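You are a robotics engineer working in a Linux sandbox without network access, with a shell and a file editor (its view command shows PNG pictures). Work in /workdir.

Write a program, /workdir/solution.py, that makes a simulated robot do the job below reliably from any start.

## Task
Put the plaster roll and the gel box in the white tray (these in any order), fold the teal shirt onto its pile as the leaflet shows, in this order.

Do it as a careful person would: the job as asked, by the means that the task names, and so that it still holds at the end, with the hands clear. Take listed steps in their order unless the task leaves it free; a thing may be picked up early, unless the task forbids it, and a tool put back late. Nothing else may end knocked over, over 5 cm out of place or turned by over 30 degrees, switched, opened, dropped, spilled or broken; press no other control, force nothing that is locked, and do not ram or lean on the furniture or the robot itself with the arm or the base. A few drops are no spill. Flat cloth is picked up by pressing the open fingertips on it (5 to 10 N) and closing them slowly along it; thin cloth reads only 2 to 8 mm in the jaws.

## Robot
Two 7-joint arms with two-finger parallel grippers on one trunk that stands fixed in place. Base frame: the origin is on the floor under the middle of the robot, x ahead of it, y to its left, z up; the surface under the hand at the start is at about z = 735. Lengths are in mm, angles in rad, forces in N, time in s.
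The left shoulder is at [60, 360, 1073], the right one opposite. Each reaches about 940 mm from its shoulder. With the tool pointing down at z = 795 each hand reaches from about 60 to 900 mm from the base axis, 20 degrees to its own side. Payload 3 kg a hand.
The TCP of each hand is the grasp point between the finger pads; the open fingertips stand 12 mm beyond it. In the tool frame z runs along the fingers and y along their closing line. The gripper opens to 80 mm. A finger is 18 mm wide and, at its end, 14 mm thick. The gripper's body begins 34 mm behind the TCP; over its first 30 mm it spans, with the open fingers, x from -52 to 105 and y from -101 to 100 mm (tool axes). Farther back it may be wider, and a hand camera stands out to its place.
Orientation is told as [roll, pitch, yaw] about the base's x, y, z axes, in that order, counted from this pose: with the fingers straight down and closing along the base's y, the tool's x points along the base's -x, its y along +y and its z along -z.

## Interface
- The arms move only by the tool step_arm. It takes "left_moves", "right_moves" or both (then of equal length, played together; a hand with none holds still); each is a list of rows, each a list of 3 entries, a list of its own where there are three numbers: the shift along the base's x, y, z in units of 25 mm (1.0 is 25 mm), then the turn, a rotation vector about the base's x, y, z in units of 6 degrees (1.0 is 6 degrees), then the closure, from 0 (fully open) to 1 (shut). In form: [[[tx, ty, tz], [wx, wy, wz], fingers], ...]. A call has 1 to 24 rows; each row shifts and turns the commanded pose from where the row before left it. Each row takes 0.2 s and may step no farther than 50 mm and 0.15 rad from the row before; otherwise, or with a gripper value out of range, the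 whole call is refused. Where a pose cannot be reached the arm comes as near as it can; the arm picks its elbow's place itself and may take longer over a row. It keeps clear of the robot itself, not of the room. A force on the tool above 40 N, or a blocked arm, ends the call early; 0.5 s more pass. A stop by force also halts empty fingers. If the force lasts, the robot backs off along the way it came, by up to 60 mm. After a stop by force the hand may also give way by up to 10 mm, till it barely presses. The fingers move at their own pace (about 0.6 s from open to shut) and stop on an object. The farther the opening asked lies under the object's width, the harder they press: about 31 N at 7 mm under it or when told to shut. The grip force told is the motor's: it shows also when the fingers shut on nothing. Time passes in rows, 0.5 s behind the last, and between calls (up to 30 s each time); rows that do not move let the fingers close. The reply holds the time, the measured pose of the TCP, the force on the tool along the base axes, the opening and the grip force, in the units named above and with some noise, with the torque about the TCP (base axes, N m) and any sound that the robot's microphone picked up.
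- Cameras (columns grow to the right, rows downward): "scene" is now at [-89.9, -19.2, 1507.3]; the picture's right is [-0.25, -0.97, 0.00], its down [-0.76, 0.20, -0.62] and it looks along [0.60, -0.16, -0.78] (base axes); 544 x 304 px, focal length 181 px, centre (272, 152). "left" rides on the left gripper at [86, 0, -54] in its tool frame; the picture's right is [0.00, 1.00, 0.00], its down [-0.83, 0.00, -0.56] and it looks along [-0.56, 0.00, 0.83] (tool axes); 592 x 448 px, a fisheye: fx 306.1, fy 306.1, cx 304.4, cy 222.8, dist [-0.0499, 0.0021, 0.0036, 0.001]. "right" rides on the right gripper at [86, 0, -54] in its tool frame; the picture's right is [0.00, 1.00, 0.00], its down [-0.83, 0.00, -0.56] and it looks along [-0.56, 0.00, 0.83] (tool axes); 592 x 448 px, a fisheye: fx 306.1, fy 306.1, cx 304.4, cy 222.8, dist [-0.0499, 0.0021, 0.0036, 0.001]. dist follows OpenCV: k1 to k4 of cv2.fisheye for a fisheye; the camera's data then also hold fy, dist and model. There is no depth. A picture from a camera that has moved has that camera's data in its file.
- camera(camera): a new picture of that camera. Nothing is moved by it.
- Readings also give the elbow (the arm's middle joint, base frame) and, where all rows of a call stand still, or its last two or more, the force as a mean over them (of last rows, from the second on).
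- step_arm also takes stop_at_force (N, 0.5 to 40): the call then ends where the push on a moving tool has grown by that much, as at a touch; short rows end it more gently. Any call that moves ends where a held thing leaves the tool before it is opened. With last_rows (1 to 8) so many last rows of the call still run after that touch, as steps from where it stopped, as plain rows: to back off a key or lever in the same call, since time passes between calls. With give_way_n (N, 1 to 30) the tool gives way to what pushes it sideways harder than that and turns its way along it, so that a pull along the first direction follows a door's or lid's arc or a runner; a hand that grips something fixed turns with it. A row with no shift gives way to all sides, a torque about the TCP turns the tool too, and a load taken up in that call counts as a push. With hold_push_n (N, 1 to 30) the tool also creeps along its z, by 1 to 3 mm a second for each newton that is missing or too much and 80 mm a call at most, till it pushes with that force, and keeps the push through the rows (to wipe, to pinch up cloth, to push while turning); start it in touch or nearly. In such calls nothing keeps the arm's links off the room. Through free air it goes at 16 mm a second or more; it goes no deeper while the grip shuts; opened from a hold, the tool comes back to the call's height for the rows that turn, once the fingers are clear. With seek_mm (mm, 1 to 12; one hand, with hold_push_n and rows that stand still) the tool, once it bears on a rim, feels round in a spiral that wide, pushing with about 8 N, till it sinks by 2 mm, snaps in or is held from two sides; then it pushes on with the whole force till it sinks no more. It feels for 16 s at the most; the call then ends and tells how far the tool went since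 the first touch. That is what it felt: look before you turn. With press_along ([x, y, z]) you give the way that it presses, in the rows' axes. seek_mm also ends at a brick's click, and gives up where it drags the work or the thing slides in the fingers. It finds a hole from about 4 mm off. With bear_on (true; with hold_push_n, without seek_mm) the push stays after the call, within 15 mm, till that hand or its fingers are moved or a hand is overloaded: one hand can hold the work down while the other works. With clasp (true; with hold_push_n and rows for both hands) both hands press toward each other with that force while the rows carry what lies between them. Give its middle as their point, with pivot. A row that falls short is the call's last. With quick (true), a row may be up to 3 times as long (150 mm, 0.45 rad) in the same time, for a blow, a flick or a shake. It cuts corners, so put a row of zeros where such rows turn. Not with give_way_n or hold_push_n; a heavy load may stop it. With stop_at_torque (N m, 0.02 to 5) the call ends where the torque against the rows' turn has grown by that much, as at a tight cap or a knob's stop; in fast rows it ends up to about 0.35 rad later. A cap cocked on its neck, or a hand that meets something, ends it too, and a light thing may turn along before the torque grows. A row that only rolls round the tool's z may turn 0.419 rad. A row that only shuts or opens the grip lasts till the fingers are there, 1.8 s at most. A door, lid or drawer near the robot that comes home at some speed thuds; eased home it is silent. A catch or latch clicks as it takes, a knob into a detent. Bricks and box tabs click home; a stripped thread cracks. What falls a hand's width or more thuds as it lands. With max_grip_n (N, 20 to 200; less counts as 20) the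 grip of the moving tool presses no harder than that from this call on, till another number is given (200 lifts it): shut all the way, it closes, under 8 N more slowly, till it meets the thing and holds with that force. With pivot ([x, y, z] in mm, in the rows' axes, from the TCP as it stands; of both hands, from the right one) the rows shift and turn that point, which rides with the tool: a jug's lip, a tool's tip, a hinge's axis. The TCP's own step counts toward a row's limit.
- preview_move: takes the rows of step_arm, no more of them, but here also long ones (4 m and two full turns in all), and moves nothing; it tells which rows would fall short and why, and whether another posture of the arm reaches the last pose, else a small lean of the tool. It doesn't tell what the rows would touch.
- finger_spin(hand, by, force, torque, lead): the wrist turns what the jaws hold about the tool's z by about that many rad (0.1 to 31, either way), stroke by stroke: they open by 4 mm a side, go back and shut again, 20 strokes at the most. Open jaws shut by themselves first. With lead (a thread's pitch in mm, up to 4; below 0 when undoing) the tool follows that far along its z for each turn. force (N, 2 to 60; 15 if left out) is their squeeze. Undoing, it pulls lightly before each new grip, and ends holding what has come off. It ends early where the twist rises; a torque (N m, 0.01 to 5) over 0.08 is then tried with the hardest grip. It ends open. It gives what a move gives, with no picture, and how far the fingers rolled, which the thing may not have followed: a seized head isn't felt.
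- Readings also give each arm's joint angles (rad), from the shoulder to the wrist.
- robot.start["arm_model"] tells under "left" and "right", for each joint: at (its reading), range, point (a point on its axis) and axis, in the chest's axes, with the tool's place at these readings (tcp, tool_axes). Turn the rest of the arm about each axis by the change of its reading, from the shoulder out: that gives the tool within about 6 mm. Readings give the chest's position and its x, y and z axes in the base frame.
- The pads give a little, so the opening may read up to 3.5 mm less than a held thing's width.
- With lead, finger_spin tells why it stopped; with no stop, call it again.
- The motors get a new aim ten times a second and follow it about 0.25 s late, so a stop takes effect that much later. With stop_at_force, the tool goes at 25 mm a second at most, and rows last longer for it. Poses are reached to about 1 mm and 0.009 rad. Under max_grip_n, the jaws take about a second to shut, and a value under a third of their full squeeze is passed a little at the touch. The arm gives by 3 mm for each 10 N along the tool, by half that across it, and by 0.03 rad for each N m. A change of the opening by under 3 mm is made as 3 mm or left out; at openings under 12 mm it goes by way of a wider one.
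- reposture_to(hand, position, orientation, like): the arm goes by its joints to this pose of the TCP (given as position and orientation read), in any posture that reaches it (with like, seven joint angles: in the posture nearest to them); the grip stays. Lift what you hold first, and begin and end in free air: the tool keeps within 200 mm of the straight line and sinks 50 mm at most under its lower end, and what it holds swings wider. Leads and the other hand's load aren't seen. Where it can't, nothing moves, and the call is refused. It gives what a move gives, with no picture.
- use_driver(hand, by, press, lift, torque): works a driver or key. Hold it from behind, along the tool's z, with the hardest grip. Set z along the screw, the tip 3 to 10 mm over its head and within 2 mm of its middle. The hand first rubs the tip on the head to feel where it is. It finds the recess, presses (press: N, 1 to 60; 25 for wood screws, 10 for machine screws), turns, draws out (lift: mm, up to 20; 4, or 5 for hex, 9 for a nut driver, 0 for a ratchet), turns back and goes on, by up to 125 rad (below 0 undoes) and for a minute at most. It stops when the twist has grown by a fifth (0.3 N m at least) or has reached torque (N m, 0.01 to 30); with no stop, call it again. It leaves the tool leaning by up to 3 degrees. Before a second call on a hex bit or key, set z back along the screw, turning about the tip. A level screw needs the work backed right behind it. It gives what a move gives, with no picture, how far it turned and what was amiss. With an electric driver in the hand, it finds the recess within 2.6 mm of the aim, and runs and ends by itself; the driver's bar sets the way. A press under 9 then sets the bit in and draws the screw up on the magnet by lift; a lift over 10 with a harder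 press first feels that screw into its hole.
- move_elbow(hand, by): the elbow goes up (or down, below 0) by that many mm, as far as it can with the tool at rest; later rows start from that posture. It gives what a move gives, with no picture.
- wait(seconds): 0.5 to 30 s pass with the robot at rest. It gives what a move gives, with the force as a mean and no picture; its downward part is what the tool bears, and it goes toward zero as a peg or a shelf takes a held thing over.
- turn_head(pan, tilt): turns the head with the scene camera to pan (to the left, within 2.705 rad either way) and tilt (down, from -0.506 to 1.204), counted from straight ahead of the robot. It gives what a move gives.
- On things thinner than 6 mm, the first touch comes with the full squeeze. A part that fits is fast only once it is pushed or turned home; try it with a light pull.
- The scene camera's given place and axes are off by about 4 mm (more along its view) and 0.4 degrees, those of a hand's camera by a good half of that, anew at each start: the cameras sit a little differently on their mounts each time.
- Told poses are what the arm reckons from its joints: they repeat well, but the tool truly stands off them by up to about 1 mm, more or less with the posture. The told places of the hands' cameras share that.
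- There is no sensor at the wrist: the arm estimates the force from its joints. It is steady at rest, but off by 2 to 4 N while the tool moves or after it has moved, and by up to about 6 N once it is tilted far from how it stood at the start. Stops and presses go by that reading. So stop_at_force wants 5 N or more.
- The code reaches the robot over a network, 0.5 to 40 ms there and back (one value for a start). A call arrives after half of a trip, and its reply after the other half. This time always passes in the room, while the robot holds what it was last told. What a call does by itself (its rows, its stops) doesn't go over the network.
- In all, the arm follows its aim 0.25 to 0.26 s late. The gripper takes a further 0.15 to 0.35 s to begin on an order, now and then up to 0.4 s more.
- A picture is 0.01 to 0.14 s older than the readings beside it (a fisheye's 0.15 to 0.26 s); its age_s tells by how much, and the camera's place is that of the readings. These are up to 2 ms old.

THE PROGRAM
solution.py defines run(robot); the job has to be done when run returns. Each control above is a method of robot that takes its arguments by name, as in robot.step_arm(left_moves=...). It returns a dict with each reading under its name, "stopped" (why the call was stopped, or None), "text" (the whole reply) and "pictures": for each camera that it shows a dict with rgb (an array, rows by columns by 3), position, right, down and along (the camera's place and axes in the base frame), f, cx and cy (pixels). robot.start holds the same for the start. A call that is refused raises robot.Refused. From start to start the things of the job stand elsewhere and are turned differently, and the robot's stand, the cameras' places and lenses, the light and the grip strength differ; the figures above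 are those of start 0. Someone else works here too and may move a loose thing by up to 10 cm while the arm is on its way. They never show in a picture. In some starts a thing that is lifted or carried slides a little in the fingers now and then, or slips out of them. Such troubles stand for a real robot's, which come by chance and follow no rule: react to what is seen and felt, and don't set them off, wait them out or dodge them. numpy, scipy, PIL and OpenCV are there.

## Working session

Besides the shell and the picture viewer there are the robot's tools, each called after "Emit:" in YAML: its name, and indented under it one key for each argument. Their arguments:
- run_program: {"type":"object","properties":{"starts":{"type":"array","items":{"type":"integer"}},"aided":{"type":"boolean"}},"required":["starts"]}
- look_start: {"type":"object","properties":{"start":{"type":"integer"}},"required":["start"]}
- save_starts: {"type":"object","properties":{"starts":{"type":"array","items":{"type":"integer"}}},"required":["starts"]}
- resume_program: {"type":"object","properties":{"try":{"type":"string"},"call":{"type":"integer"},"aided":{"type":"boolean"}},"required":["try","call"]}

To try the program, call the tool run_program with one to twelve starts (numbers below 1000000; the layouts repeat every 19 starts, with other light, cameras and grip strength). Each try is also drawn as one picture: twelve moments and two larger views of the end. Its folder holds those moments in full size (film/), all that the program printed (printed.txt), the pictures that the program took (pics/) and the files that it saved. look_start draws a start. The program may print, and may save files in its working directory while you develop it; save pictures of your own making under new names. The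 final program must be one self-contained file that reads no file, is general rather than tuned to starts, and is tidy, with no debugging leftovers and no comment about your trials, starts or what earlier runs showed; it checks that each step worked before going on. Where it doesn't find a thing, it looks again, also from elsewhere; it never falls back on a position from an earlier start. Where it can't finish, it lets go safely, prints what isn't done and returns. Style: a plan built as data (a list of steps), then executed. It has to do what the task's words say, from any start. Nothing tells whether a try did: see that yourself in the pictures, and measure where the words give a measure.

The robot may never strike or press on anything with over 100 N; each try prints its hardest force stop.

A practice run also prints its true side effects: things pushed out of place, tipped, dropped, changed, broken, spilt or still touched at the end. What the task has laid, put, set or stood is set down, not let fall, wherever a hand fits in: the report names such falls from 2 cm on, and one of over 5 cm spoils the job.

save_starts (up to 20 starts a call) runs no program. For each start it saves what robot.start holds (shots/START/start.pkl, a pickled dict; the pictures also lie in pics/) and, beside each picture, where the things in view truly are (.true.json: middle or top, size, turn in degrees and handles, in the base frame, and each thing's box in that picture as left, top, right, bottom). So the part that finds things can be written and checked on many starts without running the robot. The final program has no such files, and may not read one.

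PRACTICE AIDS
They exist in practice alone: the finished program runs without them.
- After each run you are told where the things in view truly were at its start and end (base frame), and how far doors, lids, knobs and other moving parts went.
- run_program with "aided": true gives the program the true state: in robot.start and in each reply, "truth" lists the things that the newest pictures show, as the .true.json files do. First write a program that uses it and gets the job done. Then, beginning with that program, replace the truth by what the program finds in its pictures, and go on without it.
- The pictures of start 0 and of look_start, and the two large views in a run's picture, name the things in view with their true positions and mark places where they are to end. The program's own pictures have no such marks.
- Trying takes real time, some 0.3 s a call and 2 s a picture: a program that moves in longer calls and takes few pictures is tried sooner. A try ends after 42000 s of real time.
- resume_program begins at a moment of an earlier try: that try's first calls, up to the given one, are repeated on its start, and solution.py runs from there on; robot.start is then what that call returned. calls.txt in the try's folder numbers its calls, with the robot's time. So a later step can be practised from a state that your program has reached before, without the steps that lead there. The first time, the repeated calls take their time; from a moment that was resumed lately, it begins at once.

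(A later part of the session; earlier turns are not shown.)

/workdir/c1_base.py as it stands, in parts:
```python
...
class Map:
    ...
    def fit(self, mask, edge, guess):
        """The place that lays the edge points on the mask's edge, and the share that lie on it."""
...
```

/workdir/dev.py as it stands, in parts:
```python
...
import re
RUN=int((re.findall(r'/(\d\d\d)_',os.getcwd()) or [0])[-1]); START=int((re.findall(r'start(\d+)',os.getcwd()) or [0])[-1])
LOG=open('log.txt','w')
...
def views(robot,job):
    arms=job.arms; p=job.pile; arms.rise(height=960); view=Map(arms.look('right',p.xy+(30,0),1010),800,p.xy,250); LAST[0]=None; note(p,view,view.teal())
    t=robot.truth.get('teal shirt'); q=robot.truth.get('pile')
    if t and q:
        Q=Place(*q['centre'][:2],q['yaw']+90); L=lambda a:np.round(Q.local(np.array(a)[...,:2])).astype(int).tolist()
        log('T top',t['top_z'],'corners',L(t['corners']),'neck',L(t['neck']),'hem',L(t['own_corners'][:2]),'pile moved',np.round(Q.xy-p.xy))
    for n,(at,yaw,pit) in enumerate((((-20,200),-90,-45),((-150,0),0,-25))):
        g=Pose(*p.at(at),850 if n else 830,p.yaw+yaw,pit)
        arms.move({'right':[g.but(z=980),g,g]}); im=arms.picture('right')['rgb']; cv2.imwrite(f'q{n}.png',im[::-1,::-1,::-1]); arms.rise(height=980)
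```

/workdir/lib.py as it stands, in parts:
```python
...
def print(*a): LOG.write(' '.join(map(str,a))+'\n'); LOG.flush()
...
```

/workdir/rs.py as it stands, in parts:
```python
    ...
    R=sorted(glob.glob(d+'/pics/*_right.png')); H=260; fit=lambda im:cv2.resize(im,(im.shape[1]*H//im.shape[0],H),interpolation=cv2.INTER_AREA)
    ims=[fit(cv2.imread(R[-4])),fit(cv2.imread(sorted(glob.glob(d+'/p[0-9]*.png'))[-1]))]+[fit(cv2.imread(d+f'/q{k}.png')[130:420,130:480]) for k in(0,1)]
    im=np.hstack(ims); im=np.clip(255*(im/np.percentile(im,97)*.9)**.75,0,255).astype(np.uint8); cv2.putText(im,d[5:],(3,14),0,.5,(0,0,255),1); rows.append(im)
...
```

Emit:
run_program:
  starts: [58,59,60,61,62,63,64,65,66,67,69,72]
  aided: true

```text
start 58: the program ran to its end; ended at 201 s after 113 calls; force stops 0; side effects: none; picture: runs/014_start58/film.png
truly, at the start (base frame, mm): plaster roll middle [553.0, -22.0, 747.0], turned -94.0 degrees; shirt tray top [586.0, 109.0, 739.0], turned -88.0 degrees; gel box middle [543.0, -94.0, 748.0], turned 16.0 degrees; teal shirt middle [661.0, -300.0, 737.0], its own corners (two of the hem, then the upper outer ends) [[429.0, -467.0, 737.0], [430.0, -134.0, 737.0], [776.0, -48.0, 738.0], [776.0, -553.0, 738.0]], the middle of its top edge [864.0, -300.0, 737.0], 100% lying open; white tray middle [586.0, 109.0, 750.0], turned -88.0 degrees; red tape gun middle [589.0, 304.0, 764.0], turned 10.0 degrees
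truly, at the end (base frame, mm): plaster roll middle [623.0, 109.0, 751.0], turned -29.0 degrees; shirt tray top [586.0, 109.0, 739.0], turned -88.0 degrees; gel box middle [548.0, 100.0, 752.0], turned -88.0 degrees; teal shirt middle [551.0, -721.0, 796.0], its own corners (two of the hem, then the upper outer ends) [[591.0, -694.0, 789.0], [627.0, -740.0, 778.0], [605.0, -664.0, 779.0], [600.0, -740.0, 799.0]], the middle of its top edge [644.0, -685.0, 778.0], 24% lying open; folded teal shirt middle [556.0, -722.0, 766.0], turned -77.0 degrees; folded teal shirt middle [558.0, -724.0, 745.0], turned -80.0 degrees; red tape gun middle [589.0, 304.0, 764.0], turned 10.0 degrees; brown carton right bottom flap middle [473.0, 510.0, 739.0], turned to -0.0 degrees (shut 90.0, open 0.0); brown carton back bottom flap middle [469.0, 540.0, 746.0], turned to 0.0 degrees (shut 90.0, open 0.0); brown carton right wall middle [555.0, 510.0, 739.0], turned to 2.0 degrees (shut 90.0, open 0.0); brown carton back wall middle [555.0, 540.0, 746.0], turned to 178.0 degrees (shut 90.0, open 0.0); white tray middle [586.0, 109.0, 750.0], turned -88.0 degrees; brown carton right top flap middle [638.0, 510.0, 739.0], turned to -0.0 degrees (shut 90.0, open 0.0); brown carton back top flap middle [641.0, 540.0, 746.0], turned to 0.0 degrees (shut 90.0, open 0.0)
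truly, parts that move: brown carton right wall turns from 90 (shut) to 0 (open) degrees: 2 at the start, 2 to 2 on the way, 2 at the end; brown carton right bottom flap turns from 90 (shut) to 0 (open) degrees: -0 at the start, -0 to -0 on the way, -0 at the end; brown carton back top flap turns from 90 (shut) to 0 (open) degrees: 0 at the start, 0 to 0 on the way, 0 at the end; brown carton back wall turns from 90 (shut) to 0 (open) degrees: 178 at the start, 178 to 178 on the way, 178 at the end; brown carton back bottom flap turns from 90 (shut) to 0 (open) degrees: 0 at the start, 0 to 0 on the way, 0 at the end; brown carton right top flap turns from 90 (shut) to 0 (open) degrees: -0 at the start, -0 to -0 on the way, -0 at the end
Stopped: the shirt does not show its print on top of the pile.
Not done: see that the shirt lies square on the pile

start 59: the program ran to its end; ended at 203 s after 110 calls; force stops 0; side effects: none; picture: runs/014_start59/film.png
truly, at the start (base frame, mm): plaster roll middle [379.0, 72.0, 747.0], turned -92.0 degrees; shirt tray top [488.0, 260.0, 739.0], turned -86.0 degrees; gel box middle [526.0, 75.0, 748.0], turned 27.0 degrees; teal shirt middle [611.0, -150.0, 737.0], its own corners (two of the hem, then the upper outer ends) [[380.0, -317.0, 737.0], [380.0, 16.0, 737.0], [726.0, 102.0, 738.0], [726.0, -402.0, 738.0]], the middle of its top edge [814.0, -150.0, 737.0], 100% lying open; red tape gun middle [539.0, 454.0, 764.0], turned 10.0 degrees; white tray middle [488.0, 260.0, 750.0], turned -86.0 degrees
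truly, at the end (base frame, mm): plaster roll middle [526.0, 258.0, 751.0], turned -88.0 degrees; shirt tray top [488.0, 260.0, 739.0], turned -86.0 degrees; gel box middle [457.0, 252.0, 752.0], turned -86.0 degrees; teal shirt middle [533.0, -566.0, 792.0], its own corners (two of the hem, then the upper outer ends) [[607.0, -561.0, 781.0], [614.0, -672.0, 781.0], [619.0, -534.0, 787.0], [561.0, -641.0, 782.0]], the middle of its top edge [649.0, -584.0, 773.0], 27% lying open; folded teal shirt middle [530.0, -563.0, 766.0], turned -100.0 degrees; folded teal shirt middle [527.0, -575.0, 745.0], turned -103.0 degrees; white tray middle [488.0, 260.0, 750.0], turned -86.0 degrees; red tape gun middle [539.0, 454.0, 764.0], turned 10.0 degrees; brown carton right bottom flap middle [423.0, 660.0, 739.0], turned to -0.0 degrees (shut 90.0, open 0.0); brown carton right wall middle [505.0, 660.0, 739.0], turned to 2.0 degrees (shut 90.0, open 0.0)
truly, parts that move: brown carton right wall turns from 90 (shut) to 0 (open) degrees: 2 at the start, 2 to 2 on the way, 2 at the end; brown carton right top flap turns from 90 (shut) to 0 (open) degrees: -0 at the start, -0 to -0 on the way, -0 at the end; brown carton right bottom flap turns from 90 (shut) to 0 (open) degrees: -0 at the start, -0 to -0 on the way, -0 at the end; brown carton back wall turns from 90 (shut) to 0 (open) degrees: 178 at the start, 178 to 178 on the way, 178 at the end; brown carton back top flap turns from 90 (shut) to 0 (open) degrees: 0 at the start, 0 to 0 on the way, 0 at the end; brown carton back bottom flap turns from 90 (shut) to 0 (open) degrees: 0 at the start, 0 to 0 on the way, 0 at the end
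Stopped: the shirt does not show its print on top of the pile.
Not done: see that the shirt lies square on the pile

start 60: the program ran to its end; ended at 174 s after 94 calls; force stops 0; side effects: none; picture: runs/014_start60/film.png
truly, at the start (base frame, mm): plaster roll middle [546.0, 47.0, 747.0], turned -104.0 degrees; shirt tray top [555.0, 173.0, 739.0], turned -93.0 degrees; gel box middle [636.0, 40.0, 748.0], turned -162.0 degrees; teal shirt middle [711.0, -200.0, 737.0], its own corners (two of the hem, then the upper outer ends) [[479.0, -367.0, 737.0], [480.0, -34.0, 737.0], [826.0, 52.0, 738.0], [826.0, -453.0, 738.0]], the middle of its top edge [914.0, -200.0, 737.0], 100% lying open; white tray middle [555.0, 173.0, 750.0], turned -93.0 degrees; folded teal shirt middle [644.0, -560.0, 766.0], turned -89.0 degrees; folded teal shirt middle [643.0, -569.0, 745.0], turned -91.0 degrees; red tape gun middle [639.0, 404.0, 764.0], turned 10.0 degrees
truly, at the end (base frame, mm): plaster roll middle [595.0, 174.0, 751.0], turned -66.0 degrees; shirt tray top [555.0, 173.0, 739.0], turned -93.0 degrees; gel box middle [523.0, 175.0, 752.0], turned 87.0 degrees; teal shirt middle [595.0, -569.0, 792.0], its own corners (two of the hem, then the upper outer ends) [[663.0, -555.0, 781.0], [662.0, -584.0, 779.0], [631.0, -505.0, 804.0], [624.0, -616.0, 792.0]], the middle of its top edge [706.0, -583.0, 789.0], 25% lying open; folded teal shirt middle [638.0, -561.0, 766.0], turned -89.0 degrees; folded teal shirt middle [637.0, -569.0, 745.0], turned -92.0 degrees; white tray middle [555.0, 173.0, 750.0], turned -93.0 degrees; red tape gun middle [639.0, 404.0, 764.0], turned 10.0 degrees; brown carton right bottom flap middle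 [523.0, 610.0, 739.0], turned to -0.0 degrees (shut 90.0, open 0.0); brown carton back bottom flap middle [519.0, 640.0, 746.0], turned to 0.0 degrees (shut 90.0, open 0.0); brown carton right wall middle [605.0, 610.0, 739.0], turned to 2.0 degrees (shut 90.0, open 0.0)
truly, parts that move: brown carton right bottom flap turns from 90 (shut) to 0 (open) degrees: -0 at the start, -0 to -0 on the way, -0 at the end; brown carton right wall turns from 90 (shut) to 0 (open) degrees: 2 at the start, 2 to 2 on the way, 2 at the end; brown carton back bottom flap turns from 90 (shut) to 0 (open) degrees: 0 at the start, 0 to 0 on the way, 0 at the end
The roll and the box are in the tray, and the shirt lies folded on its pile.

start 61: the program ran to its end; ended at 175 s after 94 calls; force stops 0; side effects: none; picture: runs/014_start61/film.png
truly, at the start (base frame, mm): plaster roll middle [493.0, 25.0, 747.0], turned -103.0 degrees; shirt tray top [590.0, 201.0, 739.0], turned -119.0 degrees; gel box middle [577.0, 31.0, 748.0], turned 0.0 degrees; teal shirt middle [661.0, -200.0, 737.0], its own corners (two of the hem, then the upper outer ends) [[429.0, -367.0, 737.0], [430.0, -34.0, 737.0], [776.0, 52.0, 738.0], [776.0, -453.0, 738.0]], the middle of its top edge [864.0, -200.0, 737.0], 100% lying open; white tray middle [590.0, 201.0, 750.0], turned -119.0 degrees; red tape gun middle [589.0, 404.0, 764.0], turned 10.0 degrees; folded teal shirt middle [558.0, -556.0, 766.0], turned -88.0 degrees; folded teal shirt middle [557.0, -564.0, 745.0], turned -90.0 degrees
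truly, at the end (base frame, mm): plaster roll middle [622.0, 178.0, 751.0], turned -131.0 degrees; shirt tray top [590.0, 201.0, 739.0], turned -119.0 degrees; gel box middle [561.0, 212.0, 752.0], turned -119.0 degrees; teal shirt middle [514.0, -561.0, 793.0], its own corners (two of the hem, then the upper outer ends) [[605.0, -530.0, 780.0], [597.0, -548.0, 784.0], [544.0, -507.0, 806.0], [557.0, -597.0, 793.0]], the middle of its top edge [622.0, -531.0, 778.0], 23% lying open; folded teal shirt middle [549.0, -557.0, 766.0], turned -88.0 degrees; folded teal shirt middle [549.0, -565.0, 745.0], turned -91.0 degrees; red tape gun middle [589.0, 404.0, 764.0], turned 10.0 degrees; white tray middle [590.0, 201.0, 750.0], turned -119.0 degrees; brown carton right bottom flap middle [473.0, 610.0, 739.0], turned to -0.0 degrees (shut 90.0, open 0.0); brown carton right wall middle [555.0, 610.0, 739.0], turned to 2.0 degrees (shut 90.0, open 0.0); brown carton back bottom flap middle [469.0, 640.0, 746.0], turned to 0.0 degrees (shut 90.0, open 0.0); brown carton back wall middle [555.0, 640.0, 746.0], turned to 178.0 degrees (shut 90.0, open 0.0)
truly, parts that move: brown carton right top flap turns from 90 (shut) to 0 (open) degrees: -0 at the start, -0 to -0 on the way, -0 at the end; brown carton right wall turns from 90 (shut) to 0 (open) degrees: 2 at the start, 2 to 2 on the way, 2 at the end; brown carton back wall turns from 90 (shut) to 0 (open) degrees: 178 at the start, 178 to 178 on the way, 178 at the end; brown carton back top flap turns from 90 (shut) to 0 (open) degrees: 0 at the start, 0 to 0 on the way, 0 at the end; brown carton back bottom flap turns from 90 (shut) to 0 (open) degrees: 0 at the start, 0 to 0 on the way, 0 at the end; brown carton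 right bottom flap turns from 90 (shut) to 0 (open) degrees: -0 at the start, -0 to -0 on the way, -0 at the end
The roll and the box are in the tray, and the shirt lies folded on its pile.

start 62: the program ran to its end; ended at 201 s after 110 calls; force stops 0; side effects: none; picture: runs/014_start62/film.png
truly, at the start (base frame, mm): plaster roll middle [537.0, 46.0, 747.0], turned -126.0 degrees; shirt tray top [546.0, 180.0, 739.0], turned -86.0 degrees; gel box middle [766.0, 127.0, 748.0], turned -107.0 degrees; teal shirt middle [711.0, -200.0, 737.0], its own corners (two of the hem, then the upper outer ends) [[479.0, -367.0, 737.0], [480.0, -34.0, 737.0], [826.0, 52.0, 738.0], [826.0, -453.0, 738.0]], the middle of its top edge [914.0, -200.0, 737.0], 100% lying open; white tray middle [546.0, 180.0, 750.0], turned -86.0 degrees; red tape gun middle [639.0, 404.0, 764.0], turned 10.0 degrees
truly, at the end (base frame, mm): plaster roll middle [585.0, 182.0, 751.0], turned -119.0 degrees; shirt tray top [546.0, 180.0, 739.0], turned -86.0 degrees; gel box middle [516.0, 178.0, 752.0], turned -86.0 degrees; teal shirt middle [630.0, -600.0, 795.0], its own corners (two of the hem, then the upper outer ends) [[689.0, -602.0, 780.0], [671.0, -641.0, 793.0], [728.0, -624.0, 778.0], [627.0, -644.0, 789.0]], the middle of its top edge [749.0, -629.0, 778.0], 27% lying open; folded teal shirt middle [637.0, -603.0, 766.0], turned -118.0 degrees; folded teal shirt middle [630.0, -605.0, 745.0], turned -120.0 degrees; white tray middle [546.0, 180.0, 750.0], turned -86.0 degrees; red tape gun middle [639.0, 404.0, 764.0], turned 10.0 degrees; brown carton right bottom flap middle [523.0, 610.0, 739.0], turned to -0.0 degrees (shut 90.0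, open 0.0); brown carton back bottom flap middle [519.0, 640.0, 746.0], turned to 0.0 degrees (shut 90.0, open 0.0); brown carton right wall middle [605.0, 610.0, 739.0], turned to 2.0 degrees (shut 90.0, open 0.0)
truly, parts that move: brown carton right wall turns from 90 (shut) to 0 (open) degrees: 2 at the start, 2 to 2 on the way, 2 at the end; brown carton right top flap turns from 90 (shut) to 0 (open) degrees: -0 at the start, -0 to -0 on the way, -0 at the end; brown carton right bottom flap turns from 90 (shut) to 0 (open) degrees: -0 at the start, -0 to -0 on the way, -0 at the end; brown carton back bottom flap turns from 90 (shut) to 0 (open) degrees: 0 at the start, 0 to 0 on the way, 0 at the end
Stopped: the shirt does not show its print on top of the pile.
Not done: see that the shirt lies square on the pile

start 63: the program ran to its end; ended at 198 s after 105 calls; force stops 0; side effects: none; picture: runs/014_start63/film.png
truly, at the start (base frame, mm): plaster roll middle [597.0, 0.0, 747.0], turned -71.0 degrees; shirt tray top [545.0, 173.0, 739.0], turned -90.0 degrees; gel box middle [732.0, 99.0, 748.0], turned -8.0 degrees; teal shirt middle [711.0, -200.0, 737.0], its own corners (two of the hem, then the upper outer ends) [[479.0, -367.0, 737.0], [480.0, -34.0, 737.0], [826.0, 52.0, 738.0], [826.0, -453.0, 738.0]], the middle of its top edge [914.0, -200.0, 737.0], 100% lying open; red tape gun middle [639.0, 404.0, 764.0], turned 10.0 degrees; white tray middle [545.0, 173.0, 750.0], turned -90.0 degrees; brown carton right wall middle [605.0, 610.0, 739.0], turned to 2.0 degrees (shut 90.0, open 0.0); folded teal shirt middle [581.0, -552.0, 766.0], turned -86.0 degrees; brown carton right top flap middle [688.0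, 610.0, 739.0], turned to -0.0 degrees (shut 90.0, open 0.0); brown carton right bottom flap middle [523.0, 610.0, 739.0], turned to -0.0 degrees (shut 90.0, open 0.0); brown carton back wall middle [605.0, 640.0, 746.0], turned to 178.0 degrees (shut 90.0, open 0.0)
truly, at the end (base frame, mm): plaster roll middle [584.0, 174.0, 751.0], turned -71.0 degrees; shirt tray top [545.0, 173.0, 739.0], turned -90.0 degrees; gel box middle [515.0, 172.0, 752.0], turned -90.0 degrees; teal shirt middle [556.0, -547.0, 795.0], its own corners (two of the hem, then the upper outer ends) [[638.0, -521.0, 781.0], [641.0, -593.0, 786.0], [588.0, -503.0, 822.0], [615.0, -593.0, 800.0]], the middle of its top edge [666.0, -531.0, 778.0], 23% lying open; folded teal shirt middle [581.0, -552.0, 766.0], turned -86.0 degrees; folded teal shirt middle [583.0, -558.0, 745.0], turned -89.0 degrees; white tray middle [545.0, 173.0, 750.0], turned -90.0 degrees; red tape gun middle [639.0, 404.0, 764.0], turned 10.0 degrees; brown carton right bottom flap middle [523.0, 610.0, 739.0], turned to -0.0 degrees (shut 90.0, open 0.0); brown carton back bottom flap middle [519.0, 640.0, 746.0], turned to 0.0 degrees (shut 90.0, open 0.0); brown carton right wall middle [605.0, 610.0, 739.0], turned to 2.0 degrees (shut 90.0, open 0.0)
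truly, parts that move: brown carton right wall turns from 90 (shut) to 0 (open) degrees: 2 at the start, 2 to 2 on the way, 2 at the end; brown carton right top flap turns from 90 (shut) to 0 (open) degrees: -0 at the start, -0 to -0 on the way, -0 at the end; brown carton right bottom flap turns from 90 (shut) to 0 (open) degrees: -0 at the start, -0 to -0 on the way, -0 at the end; brown carton back wall turns from 90 (shut) to 0 (open) degrees: 178 at the start, 178 to 178 on the way, 178 at the end; brown carton back bottom flap turns from 90 (shut) to 0 (open) degrees: 0 at the start, 0 to 0 on the way, 0 at the end
Stopped: the shirt does not show its print on top of the pile.
Not done: see that the shirt lies square on the pile

start 64: the program ran to its end; ended at 182 s after 96 calls; force stops 0; side effects: none; picture: runs/014_start64/film.png
truly, at the start (base frame, mm): plaster roll middle [386.0, 77.0, 747.0], turned -114.0 degrees; shirt tray top [515.0, 235.0, 739.0], turned -71.0 degrees; gel box middle [577.0, 102.0, 748.0], turned 10.0 degrees; teal shirt middle [611.0, -150.0, 737.0], its own corners (two of the hem, then the upper outer ends) [[379.0, -317.0, 737.0], [380.0, 16.0, 737.0], [726.0, 102.0, 738.0], [726.0, -403.0, 738.0]], the middle of its top edge [814.0, -150.0, 737.0], 100% lying open; white tray middle [515.0, 235.0, 750.0], turned -71.0 degrees; red tape gun middle [539.0, 454.0, 764.0], turned 10.0 degrees; folded teal shirt middle [528.0, -509.0, 766.0], turned -93.0 degrees
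truly, at the end (base frame, mm): plaster roll middle [552.0, 246.0, 751.0], turned -96.0 degrees; shirt tray top [515.0, 235.0, 739.0], turned -71.0 degrees; gel box middle [486.0, 224.0, 752.0], turned -72.0 degrees; teal shirt middle [473.0, -501.0, 791.0], its own corners (two of the hem, then the upper outer ends) [[572.0, -484.0, 785.0], [539.0, -528.0, 792.0], [506.0, -449.0, 801.0], [498.0, -556.0, 791.0]], the middle of its top edge [581.0, -519.0, 783.0], 24% lying open; folded teal shirt middle [523.0, -509.0, 766.0], turned -94.0 degrees; folded teal shirt middle [521.0, -521.0, 745.0], turned -96.0 degrees; white tray middle [515.0, 235.0, 750.0], turned -71.0 degrees; red tape gun middle [539.0, 454.0, 764.0], turned 10.0 degrees; brown carton right bottom flap middle [423.0, 660.0, 739.0], turned to -0.0 degrees (shut 90.0, open 0.0); brown carton right wall middle [505.0, 660.0, 739.0], turned to 2.0 degrees (shut 90.0, open 0.0)
truly, parts that move: brown carton right top flap turns from 90 (shut) to 0 (open) degrees: -0 at the start, -0 to -0 on the way, -0 at the end; brown carton right wall turns from 90 (shut) to 0 (open) degrees: 2 at the start, 2 to 2 on the way, 2 at the end; brown carton right bottom flap turns from 90 (shut) to 0 (open) degrees: -0 at the start, -0 to -0 on the way, -0 at the end; brown carton back top flap turns from 90 (shut) to 0 (open) degrees: 0 at the start, 0 to 0 on the way, 0 at the end; brown carton back wall turns from 90 (shut) to 0 (open) degrees: 178 at the start, 178 to 178 on the way, 178 at the end
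Stopped: the shirt does not lie square on the pile.
Not done: see that the shirt lies square on the pile

start 65: the program ran to its end; ended at 185 s after 97 calls; force stops 0; side effects: none; picture: runs/014_start65/film.png
truly, at the start (base frame, mm): plaster roll middle [389.0, -2.0, 747.0], turned -107.0 degrees; shirt tray top [466.0, 133.0, 739.0], turned -75.0 degrees; gel box middle [484.0, 6.0, 748.0], turned -7.0 degrees; teal shirt middle [611.0, -250.0, 737.0], its own corners (two of the hem, then the upper outer ends) [[379.0, -417.0, 737.0], [380.0, -84.0, 737.0], [726.0, 2.0, 738.0], [726.0, -503.0, 738.0]], the middle of its top edge [814.0, -250.0, 737.0], 100% lying open; white tray middle [466.0, 133.0, 750.0], turned -75.0 degrees; red tape gun middle [539.0, 354.0, 764.0], turned 10.0 degrees; folded teal shirt middle [500.0, -582.0, 766.0], turned -95.0 degrees; folded teal shirt middle [498.0, -595.0, 745.0], turned -97.0 degrees
truly, at the end (base frame, mm): plaster roll middle [504.0, 142.0, 751.0], turned -122.0 degrees; shirt tray top [466.0, 133.0, 739.0], turned -75.0 degrees; gel box middle [438.0, 123.0, 752.0], turned -75.0 degrees; teal shirt middle [453.0, -588.0, 792.0], its own corners (two of the hem, then the upper outer ends) [[542.0, -551.0, 782.0], [529.0, -623.0, 785.0], [495.0, -536.0, 806.0], [486.0, -643.0, 798.0]], the middle of its top edge [575.0, -614.0, 778.0], 27% lying open; folded teal shirt middle [497.0, -582.0, 766.0], turned -95.0 degrees; folded teal shirt middle [494.0, -595.0, 745.0], turned -98.0 degrees; red tape gun middle [539.0, 354.0, 764.0], turned 10.0 degrees; white tray middle [466.0, 133.0, 750.0], turned -75.0 degrees; brown carton right bottom flap middle [423.0,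 560.0, 739.0], turned to -0.0 degrees (shut 90.0, open 0.0); brown carton right wall middle [505.0, 560.0, 739.0], turned to 2.0 degrees (shut 90.0, open 0.0); brown carton back bottom flap middle [419.0, 590.0, 746.0], turned to 0.0 degrees (shut 90.0, open 0.0); brown carton back wall middle [505.0, 590.0, 746.0], turned to 178.0 degrees (shut 90.0, open 0.0); brown carton right top flap middle [588.0, 560.0, 739.0], turned to -0.0 degrees (shut 90.0, open 0.0); brown carton back top flap middle [591.0, 590.0, 746.0], turned to 0.0 degrees (shut 90.0, open 0.0)
truly, parts that move: brown carton right wall turns from 90 (shut) to 0 (open) degrees: 2 at the start, 2 to 2 on the way, 2 at the end; brown carton right bottom flap turns from 90 (shut) to 0 (open) degrees: -0 at the start, -0 to -0 on the way, -0 at the end; brown carton back wall turns from 90 (shut) to 0 (open) degrees: 178 at the start, 178 to 178 on the way, 178 at the end; brown carton back bottom flap turns from 90 (shut) to 0 (open) degrees: 0 at the start, 0 to 0 on the way, 0 at the end; brown carton right top flap turns from 90 (shut) to 0 (open) degrees: -0 at the start, -0 to -0 on the way, -0 at the end; brown carton back top flap turns from 90 (shut) to 0 (open) degrees: 0 at the start, 0 to 0 on the way, 0 at the end
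The roll and the box are in the tray, and the shirt lies folded on its pile.

start 66: the program ran to its end; ended at 177 s after 93 calls; force stops 0; side effects: none; picture: runs/014_start66/film.png
truly, at the start (base frame, mm): plaster roll middle [577.0, -14.0, 747.0], turned -118.0 degrees; shirt tray top [521.0, 130.0, 739.0], turned -94.0 degrees; gel box middle [621.0, -92.0, 748.0], turned 0.0 degrees; teal shirt middle [661.0, -300.0, 737.0], its own corners (two of the hem, then the upper outer ends) [[430.0, -467.0, 737.0], [430.0, -134.0, 737.0], [776.0, -48.0, 738.0], [776.0, -552.0, 738.0]], the middle of its top edge [864.0, -300.0, 737.0], 100% lying open; white tray middle [521.0, 130.0, 750.0], turned -94.0 degrees; red tape gun middle [589.0, 304.0, 764.0], turned 10.0 degrees
truly, at the end (base frame, mm): plaster roll middle [560.0, 124.0, 751.0], turned -102.0 degrees; shirt tray top [521.0, 130.0, 739.0], turned -94.0 degrees; gel box middle [489.0, 129.0, 752.0], turned -94.0 degrees; teal shirt middle [520.0, -682.0, 796.0], its own corners (two of the hem, then the upper outer ends) [[604.0, -649.0, 787.0], [594.0, -684.0, 778.0], [523.0, -623.0, 800.0], [568.0, -734.0, 798.0]], the middle of its top edge [613.0, -656.0, 785.0], 21% lying open; folded teal shirt middle [539.0, -682.0, 766.0], turned -82.0 degrees; folded teal shirt middle [542.0, -685.0, 745.0], turned -84.0 degrees; red tape gun middle [589.0, 304.0, 764.0], turned 10.0 degrees; brown carton right bottom flap middle [473.0, 510.0, 739.0], turned to -0.0 degrees (shut 90.0, open 0.0); brown carton back bottom flap middle [469.0, 540.0, 746.0], turned to 0.0 degrees (shut 90.0, open 0.0); white tray middle [521.0, 130.0, 750.0], turned -94.0 degrees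; brown carton right wall middle [555.0, 510.0, 739.0], turned to 2.0 degrees (shut 90.0, open 0.0); brown carton back wall middle [555.0, 540.0, 746.0], turned to 178.0 degrees (shut 90.0, open 0.0); brown carton right top flap middle [637.0, 510.0, 739.0], turned to -0.0 degrees (shut 90.0, open 0.0); brown carton back top flap middle [641.0, 540.0, 746.0], turned to 0.0 degrees (shut 90.0, open 0.0)
truly, parts that move: brown carton right wall turns from 90 (shut) to 0 (open) degrees: 2 at the start, 2 to 2 on the way, 2 at the end; brown carton back wall turns from 90 (shut) to 0 (open) degrees: 178 at the start, 178 to 178 on the way, 178 at the end; brown carton back top flap turns from 90 (shut) to 0 (open) degrees: 0 at the start, 0 to 0 on the way, 0 at the end; brown carton back bottom flap turns from 90 (shut) to 0 (open) degrees: 0 at the start, 0 to 0 on the way, 0 at the end; brown carton right bottom flap turns from 90 (shut) to 0 (open) degrees: -0 at the start, -0 to -0 on the way, -0 at the end; brown carton right top flap turns from 90 (shut) to 0 (open) degrees: -0 at the start, -0 to -0 on the way, -0 at the end
The roll and the box are in the tray, and the shirt lies folded on its pile.

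start 67: the program ran to its end; ended at 177 s after 94 calls; force stops 0; side effects: none; picture: runs/014_start67/film.png
truly, at the start (base frame, mm): plaster roll middle [433.0, 81.0, 747.0], turned -117.0 degrees; shirt tray top [604.0, 189.0, 739.0], turned -62.0 degrees; gel box middle [540.0, 8.0, 748.0], turned -1.0 degrees; teal shirt middle [661.0, -200.0, 737.0], its own corners (two of the hem, then the upper outer ends) [[430.0, -367.0, 737.0], [430.0, -34.0, 737.0], [776.0, 52.0, 738.0], [776.0, -452.0, 738.0]], the middle of its top edge [864.0, -200.0, 737.0], 100% lying open; white tray middle [604.0, 189.0, 750.0], turned -62.0 degrees; red tape gun middle [589.0, 404.0, 764.0], turned 10.0 degrees; folded teal shirt middle [552.0, -592.0, 766.0], turned -95.0 degrees; folded teal shirt middle [549.0, -605.0, 745.0], turned -98.0 degrees
truly, at the end (base frame, mm): plaster roll middle [639.0, 202.0, 751.0], turned -90.0 degrees; shirt tray top [605.0, 189.0, 739.0], turned -62.0 degrees; gel box middle [579.0, 175.0, 752.0], turned -62.0 degrees; teal shirt middle [532.0, -591.0, 795.0], its own corners (two of the hem, then the upper outer ends) [[630.0, -566.0, 781.0], [625.0, -609.0, 787.0], [574.0, -545.0, 807.0], [547.0, -648.0, 798.0]], the middle of its top edge [647.0, -632.0, 778.0], 24% lying open; folded teal shirt middle [552.0, -592.0, 766.0], turned -95.0 degrees; folded teal shirt middle [549.0, -605.0, 745.0], turned -98.0 degrees; red tape gun middle [589.0, 404.0, 764.0], turned 10.0 degrees; white tray middle [605.0, 189.0, 750.0], turned -62.0 degrees; brown carton right bottom flap middle [473.0, 610.0, 739.0], turned to -0.0 degrees (shut 90.0, open 0.0); brown carton right wall middle [555.0, 610.0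, 739.0], turned to 2.0 degrees (shut 90.0, open 0.0); brown carton back bottom flap middle [469.0, 640.0, 746.0], turned to 0.0 degrees (shut 90.0, open 0.0); brown carton back wall middle [555.0, 640.0, 746.0], turned to 178.0 degrees (shut 90.0, open 0.0)
truly, parts that move: brown carton right top flap turns from 90 (shut) to 0 (open) degrees: -0 at the start, -0 to -0 on the way, -0 at the end; brown carton right wall turns from 90 (shut) to 0 (open) degrees: 2 at the start, 2 to 2 on the way, 2 at the end; brown carton back top flap turns from 90 (shut) to 0 (open) degrees: 0 at the start, 0 to 0 on the way, 0 at the end; brown carton right bottom flap turns from 90 (shut) to 0 (open) degrees: -0 at the start, -0 to -0 on the way, -0 at the end; brown carton back wall turns from 90 (shut) to 0 (open) degrees: 178 at the start, 178 to 178 on the way, 178 at the end; brown carton back bottom flap turns from 90 (shut) to 0 (open) degrees: 0 at the start, 0 to 0 on the way, 0 at the end
The roll and the box are in the tray, and the shirt lies folded on its pile.

start 69: the program ran to its end; ended at 191 s after 95 calls; force stops 0; side effects: none; picture: runs/014_start69/film.png
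truly, at the start (base frame, mm): plaster roll middle [375.0, 3.0, 747.0], turned -103.0 degrees; shirt tray top [441.0, 122.0, 739.0], turned -98.0 degrees; gel box middle [503.0, -16.0, 748.0], turned 3.0 degrees; teal shirt middle [611.0, -250.0, 737.0], its own corners (two of the hem, then the upper outer ends) [[379.0, -417.0, 737.0], [380.0, -84.0, 737.0], [726.0, 2.0, 738.0], [726.0, -503.0, 738.0]], the middle of its top edge [814.0, -250.0, 737.0], 100% lying open; white tray middle [441.0, 122.0, 750.0], turned -98.0 degrees; red tape gun middle [539.0, 354.0, 764.0], turned 10.0 degrees; folded teal shirt middle [536.0, -660.0, 766.0], turned -76.0 degrees
truly, at the end (base frame, mm): plaster roll middle [481.0, 116.0, 751.0], turned -151.0 degrees; shirt tray top [441.0, 121.0, 739.0], turned -98.0 degrees; gel box middle [413.0, 128.0, 752.0], turned -98.0 degrees; teal shirt middle [493.0, -671.0, 793.0], its own corners (two of the hem, then the upper outer ends) [[586.0, -645.0, 783.0], [585.0, -691.0, 785.0], [512.0, -600.0, 797.0], [511.0, -742.0, 796.0]], the middle of its top edge [612.0, -657.0, 778.0], 23% lying open; folded teal shirt middle [530.0, -662.0, 766.0], turned -77.0 degrees; folded teal shirt middle [532.0, -664.0, 745.0], turned -79.0 degrees; red tape gun middle [539.0, 354.0, 764.0], turned 10.0 degrees; white tray middle [441.0, 121.0, 750.0], turned -98.0 degrees; brown carton right bottom flap middle [423.0, 560.0, 739.0], turned to -0.0 degrees (shut 90.0, open 0.0); brown carton right wall middle [505.0, 560.0, 739.0], turned to 2.0 degrees (shut 90.0, open 0.0); brown carton back bottom flap middle [419.0, 590.0, 746.0], turned to 0.0 degrees (shut 90.0, open 0.0); brown carton back wall middle [505.0, 590.0, 746.0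], turned to 178.0 degrees (shut 90.0, open 0.0); brown carton right top flap middle [588.0, 560.0, 739.0], turned to -0.0 degrees (shut 90.0, open 0.0); brown carton back top flap middle [591.0, 590.0, 746.0], turned to 0.0 degrees (shut 90.0, open 0.0)
truly, parts that move: brown carton right bottom flap turns from 90 (shut) to 0 (open) degrees: -0 at the start, -0 to -0 on the way, -0 at the end; brown carton right wall turns from 90 (shut) to 0 (open) degrees: 2 at the start, 2 to 2 on the way, 2 at the end; brown carton back bottom flap turns from 90 (shut) to 0 (open) degrees: 0 at the start, 0 to 0 on the way, 0 at the end; brown carton back wall turns from 90 (shut) to 0 (open) degrees: 178 at the start, 178 to 178 on the way, 178 at the end; brown carton right top flap turns from 90 (shut) to 0 (open) degrees: -0 at the start, -0 to -0 on the way, -0 at the end; brown carton back top flap turns from 90 (shut) to 0 (open) degrees: 0 at the start, 0 to 0 on the way, 0 at the end
The roll and the box are in the tray, and the shirt lies folded on its pile.

start 72: the program ran to its end; ended at 187 s after 97 calls; force stops 0; side effects: none; picture: runs/014_start72/film.png
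truly, at the start (base frame, mm): plaster roll middle [438.0, 90.0, 747.0], turned -83.0 degrees; shirt tray top [568.0, 236.0, 739.0], turned -85.0 degrees; gel box middle [533.0, 114.0, 748.0], turned -19.0 degrees; teal shirt middle [661.0, -150.0, 737.0], its own corners (two of the hem, then the upper outer ends) [[429.0, -317.0, 737.0], [430.0, 16.0, 737.0], [776.0, 102.0, 738.0], [776.0, -403.0, 738.0]], the middle of its top edge [864.0, -150.0, 737.0], 100% lying open; white tray middle [568.0, 236.0, 750.0], turned -85.0 degrees; red tape gun middle [589.0, 454.0, 764.0], turned 10.0 degrees; folded teal shirt middle [563.0, -511.0, 766.0], turned -98.0 degrees
truly, at the end (base frame, mm): plaster roll middle [608.0, 237.0, 751.0], turned -79.0 degrees; shirt tray top [568.0, 236.0, 739.0], turned -85.0 degrees; gel box middle [536.0, 229.0, 752.0], turned -85.0 degrees; teal shirt middle [519.0, -502.0, 794.0], its own corners (two of the hem, then the upper outer ends) [[608.0, -498.0, 786.0], [591.0, -529.0, 780.0], [564.0, -449.0, 805.0], [527.0, -570.0, 780.0]], the middle of its top edge [640.0, -519.0, 785.0], 23% lying open; folded teal shirt middle [553.0, -510.0, 766.0], turned -98.0 degrees; folded teal shirt middle [550.0, -524.0, 745.0], turned -101.0 degrees; white tray middle [568.0, 236.0, 750.0], turned -85.0 degrees; red tape gun middle [589.0, 454.0, 764.0], turned 10.0 degrees; brown carton right bottom flap middle [473.0, 660.0, 739.0], turned to -0.0 degrees (shut 90.0, open 0.0)
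truly, parts that move: brown carton right top flap turns from 90 (shut) to 0 (open) degrees: -0 at the start, -0 to -0 on the way, -0 at the end; brown carton right wall turns from 90 (shut) to 0 (open) degrees: 2 at the start, 2 to 2 on the way, 2 at the end; brown carton right bottom flap turns from 90 (shut) to 0 (open) degrees: -0 at the start, -0 to -0 on the way, -0 at the end
The roll and the box are in the tray, and the shirt lies folded on its pile.
```

```bash
cd /workdir && cat > fs.py <<'E'
# fs.py RUN : per start: packet on table, on the pile from top, side, front
import sys,glob,cv2,numpy as np,re,os
cells=[]; H=int(os.environ.get('H',190))
for d in sorted(glob.glob(f'runs/{int(sys.argv[1]):03d}_*'),key=lambda s:int(re.findall(r'start(\d+)',s)[0])):
    k=re.findall(r'start(\d+)',d)[0]
    if os.environ.get('S') and k not in os.environ['S'].split(','): continue
    P=sorted(glob.glob(d+'/p[0-9]*.png'),key=lambda s:int(re.findall(r'p(\d+)\.png',s)[0])); fit=lambda im:cv2.resize(im,(im.shape[1]*H//im.shape[0],H),interpolation=cv2.INTER_AREA)
    try: ims=[fit(cv2.imread(P[0])[20:320,50:290]),fit(cv2.imread(P[-1])[10:330,30:310]),fit(cv2.imread(d+'/q0.png')[150:380,140:470])]
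    except Exception as e: print(k,'no pictures'); continue
    im=np.hstack(ims); im=np.clip(255*(im/np.percentile(im,97)*.9)**.75,0,255).astype(np.uint8); cv2.putText(im,k,(3,14),0,.5,(0,0,255),1); cells.append(im)
if len(cells)%2: cells.append(cells[0]*0)
cv2.imwrite('v/a.png',np.vstack([np.hstack(cells[i:i+2]) for i in range(0,len(cells),2)]))
E
python3 fs.py 14; for d in $(ls -d runs/014_*); do echo "${d#*_start} $(grep -E '^W' $d/log.txt | tr '\n' ' ') $(grep ext $d/log.txt | head -1 | sed 's/.*ext//') $(grep '^T' $d/log.txt | sed 's/pile moved//')"; done; grep -h '^!' runs/014_*/log.txt | cut -c1-130
```

```text
58 W 2.9 3.1 W 3.1 3.1 W 7.4 3.8 W 7.2   [[-107.0, 106.0], [-88.0, 91.0]] T top 827.0 corners [[120, -49], [101, 45], [-112, 75], [-75, -83]] neck [94, 16] hem [[40, 19], [65, -34]]  [-1.0, -1.0]
59 W 3.2 3.8 W 3.5 3.2 W 6.1 6.4 W 6.7   [[-107.0, 100.0], [-75.0, 92.0]] T top 821.0 corners [[114, 80], [-93, 75], [-78, -85], [102, -93]] neck [121, 0] hem [[75, 15], [102, -93]]  [-4.0, -1.0]
60 W 3.6 2.9 W 3.8 3.8 W 6.5 2.9 W 8.2   [[-107.0, 115.0], [-84.0, 92.0]] T top 818.0 corners [[74, -83], [75, 63], [-137, 66], [-135, -94]] neck [68, -23] hem [[25, 6], [24, -23]]  [-4.0, -0.0]
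61 W 4.0 5.0 W 3.3 3.6 W 6.3 5.0 W 10.9   [[-106.0, 102.0], [-72.0, 93.0]] T top 819.0 corners [[93, -50], [63, 93], [-127, 58], [-111, -97]] neck [74, 23] hem [[57, 25], [48, 7]]  [-8.0, -1.0]
62 W 2.4 3.2 W 3.4 3.2 W 6.4 5.8 W 8.4   [[-106.0, 105.0], [-76.0, 92.0]] T top 829.0 corners [[113, 85], [-106, 68], [-87, -80], [122, -78]] neck [111, 30] hem [[45, 25], [48, -18]]  [-4.0, -1.0]
63 W 3.3 2.9 W 3.3 3.3 W 5.5 6.2 W 7.7   [[-108.0, 116.0], [-86.0, 92.0]] T top 829.0 corners [[92, -64], [91, 45], [-107, 93], [-115, -80]] neck [86, 15] hem [[59, 27], [57, -45]]  [4.0, -4.0]
64 W 3.5 3.5 W 3.2 3.9 W 4.8 4.1 W 8.5   [[-106.0, 106.0], [-90.0, 90.0]] T top 818.0 corners [[68, 59], [-136, 91], [-133, -84], [61, -70]] neck [59, -6] hem [[47, 28], [17, -18]]  [-7.0, -4.0]
65 W 3.4 3.2 W 3.4 2.7 W 6.5 3.8 W 7.7   [[-107.0, 106.0], [-78.0, 92.0]] T top 818.0 corners [[77, 55], [-137, 64], [-136, -94], [79, -97]] neck [80, -25] hem [[42, 35], [35, -38]]  [-5.0, 2.0]
66 W 3.0 3.0 W 3.6 4.4 W 4.9 4.8 W 6.7   [[-106.0, 107.0], [-83.0, 92.0]] T top 826.0 corners [[105, -38], [93, 48], [-104, 73], [-96, -79]] neck [77, 15] hem [[69, 24], [54, -10]]  [-12.0, -2.0]
67 W 4.3 3.1 W 3.1 2.7 W 3.5 4.3 W 4.7   [[-106.0, 107.0], [-92.0, 80.0]] T top 823.0 corners [[109, 38], [-108, 76], [-115, -80], [114, -63]] neck [98, -32] hem [[75, 33], [74, -11]]  [-1.0, 1.0]
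69 W 3.6 3.6 W 3.6 4.0 W 6.4 4.8 W 8.8   [[-106.0, 104.0], [-92.0, 78.0]] T top 821.0 corners [[91, -68], [102, 39], [-120, 83], [-128, -78]] neck [81, -14] hem [[58, 4], [47, -41]]  [-7.0, -2.0]
72 W 3.9 3.0 W 3.5 3.7 W 3.7 6.0 W 8.1   [[-107.0, 108.0], [-83.0, 92.0]] T top 822.0 corners [[95, 59], [-115, 85], [-123, -81], [96, -50]] neck [87, 3] hem [[53, 20], [40, -14]]  [-9.0, -2.0]
! stopped 13.8 stopped in row 6 (left hand): the held thing left the tool; the commanded pose is now the measured one
! stopped 31.7 stopped in row 1 (left hand): the force on the tool changed by as much as was asked; the commanded pose now lies on
! stopped 52.6 stopped in row 1 (left hand): the force on the tool changed by as much as was asked; the commanded pose now lies on
! stopped 17.9 stopped in row 1 (left hand): the force on the tool changed by as much as was asked; the commanded pose now lies on
! stopped 39.1 stopped in row 1 (left hand): the force on the tool changed by as much as was asked; the commanded pose now lies on
! stopped 37.4 stopped in row 1 (left hand): the force on the tool changed by as much as was asked; the commanded pose now lies on
! stopped 16.9 stopped in row 1 (left hand): the force on the tool changed by as much as was asked; the commanded pose now lies on
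! stopped 37.2 stopped in row 1 (left hand): the force on the tool changed by as much as was asked; the commanded pose now lies on
! stopped 17.9 stopped in row 1 (left hand): the force on the tool changed by as much as was asked; the commanded pose now lies on
! stopped 38.6 stopped in row 1 (left hand): the force on the tool changed by as much as was asked; the commanded pose now lies on
! stopped 43.4 stopped in row 1 (left hand): the force on the tool changed by as much as was asked; the commanded pose now lies on
```

View /workdir/v/a.png

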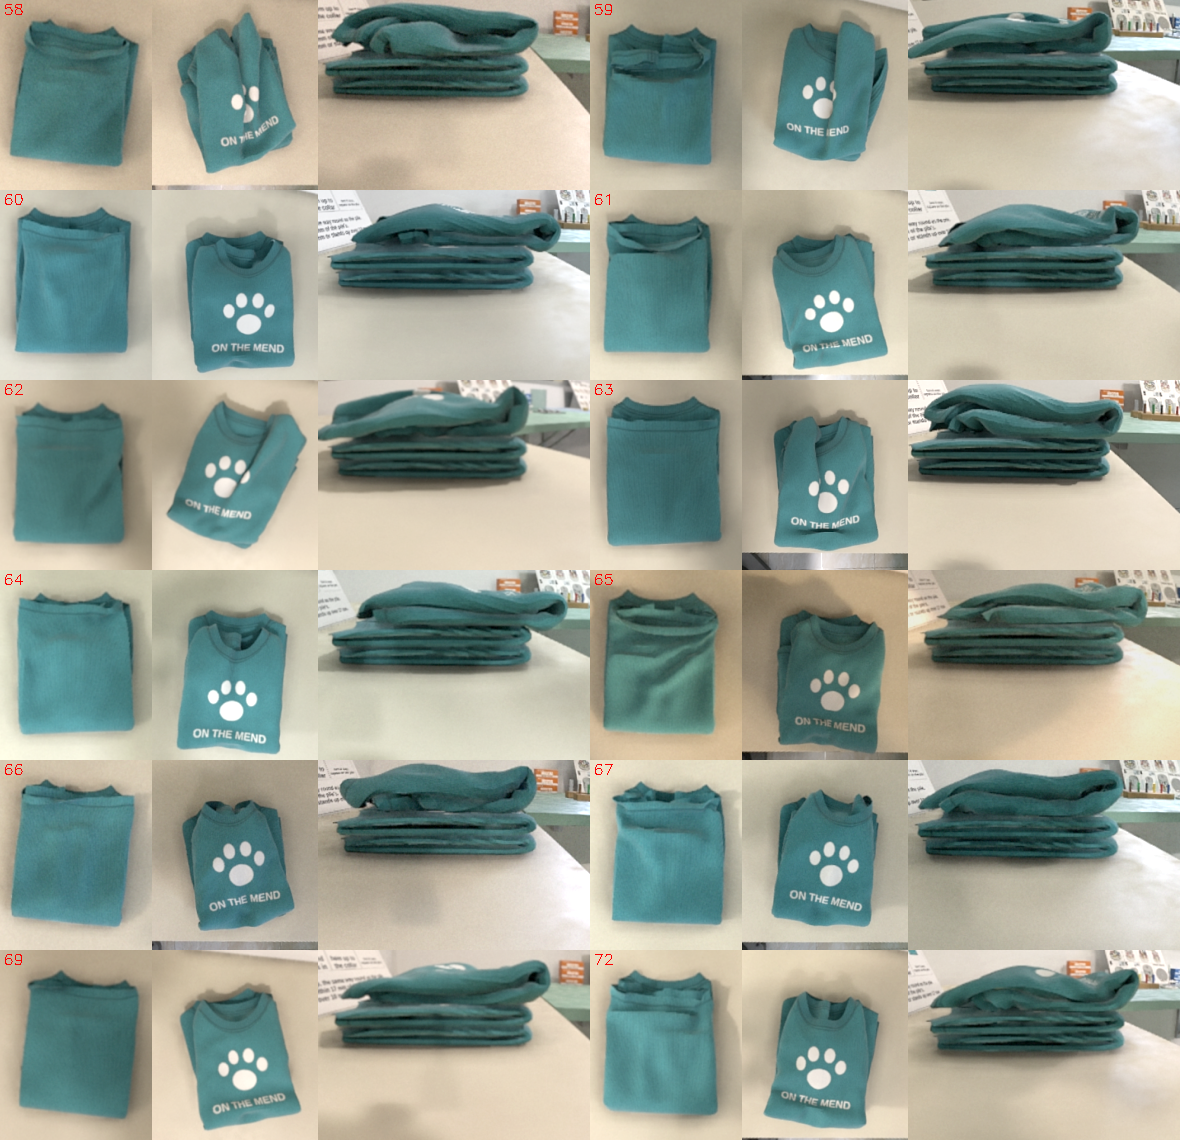

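```bash
cd /workdir && for d in $(ls -d runs/014_*); do echo "${d#*_start} $(grep -E '^Z' $d/log.txt | awk '{print $2}' | uniq | tr '\n' ' ') | $(grep -E '^P.*L' $d/log.txt | tail -1 | sed 's/.*\] L/L/') $(grep -c '^R' $d/log.txt)"; done; grep '^Z' runs/014_start60/log.txt | tail -5 | head -1 | cut -c1-600; python3 - <<'E'
import glob,cv2,numpy as np
ims=[]
for k in (58,60,64,69):
    R=sorted(glob.glob(f'/workdir/runs/014_start{k}/pics/*_right.png'))
    c=open(f'/workdir/runs/014_start{k}/calls.txt').read().splitlines()
    n=[int(l.split()[0].strip(':.')) for l in c if 'hold_push' in l]
    R=[r for r in R if int(r.split('/')[-1][:3])>n[-1]][:2] if n else R[-6:-4]
    ims.append(np.vstack([cv2.resize(cv2.imread(r),(296,224),interpolation=cv2.INTER_AREA) for r in R]))
cv2.imwrite('/workdir/v/a.png',np.hstack(ims))
E
tail -3 runs/014_start60/calls.txt | cut -c1-150
```

```text
58 743.0 778.0 767.0 772.0 1023.0 827.0  | L [77, 79, 79, 83, 79] R [87, 91, 95, 95, 96] 0
59 743.0 754.0 762.0 773.0 1019.0 823.0 821.0  | L [71, 70, 71, 81, 86] R [29, 90, 92, 88, 83] 2
60 743.0 757.0 762.0 770.0 1029.0 832.0 818.0  | L [81, 80, 79, 81, 80] R [78, 88, 93, 95, 96] 0
61 743.0 780.0 781.0 773.0 1031.0 834.0 819.0  | L [78, 75, 77, 79, 77] R [78, 84, 85, 85, 77] 2
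62 743.0 767.0 776.0 771.0 1019.0 831.0 829.0  | L [82, 80, 76, 77, 76] R [81, 89, 91, 89, 86] 1
63 743.0 742.0 763.0 766.0 770.0 1021.0 829.0  | L [81, 82, 81, 81, 76] R [88, 94, 95, 92, 92] 1
64 743.0 753.0 767.0 1028.0 836.0 818.0  | L [86, 85, 86, 88, 89] R [83, 90, 92, 91, 89] 2
65 743.0 753.0 765.0 773.0 1033.0 844.0 818.0  | L [79, 78, 78, 79, 79] R [86, 94, 94, 91, 94] 2
66 743.0 753.0 761.0 768.0 1018.0 829.0 826.0  | L [89, 86, 79, 73, 66] R [88, 93, 92, 88, 85] 0
67 743.0 757.0 778.0 776.0 1021.0 830.0 823.0  | L [82, 80, 77, 78, 78] R [84, 90, 91, 87, 80] 2
69 743.0 764.0 774.0 768.0 1029.0 843.0 821.0  | L [79, 79, 77, 76, 74] R [87, 90, 89, 84, 78] 2
72 743.0 757.0 765.0 773.0 1030.0 829.0 822.0  | L [86, 84, 83, 82, 77] R [76, 86, 86, 81, 74] 3
Z 832.0 {'centre': [599.0, -569.0, 794.0], 'corners': [[712.0, -642.0, 780.0], [711.0, -498.0, 784.0], [529.0, -498.0, 803.0], [548.0, -654.0, 791.0]], 'top_z': 832.0, 'own_corners': [[662.0, -555.0, 781.0], [661.0, -584.0, 779.0], [630.0, -507.0, 805.0], [623.0, -615.0, 793.0]], 'lies_open': 0.21, 'neck': [706.0, -583.0, 790.0]}
92 172.7 s step_arm
93 172.7 s camera
94 173.9 s step_arm
```

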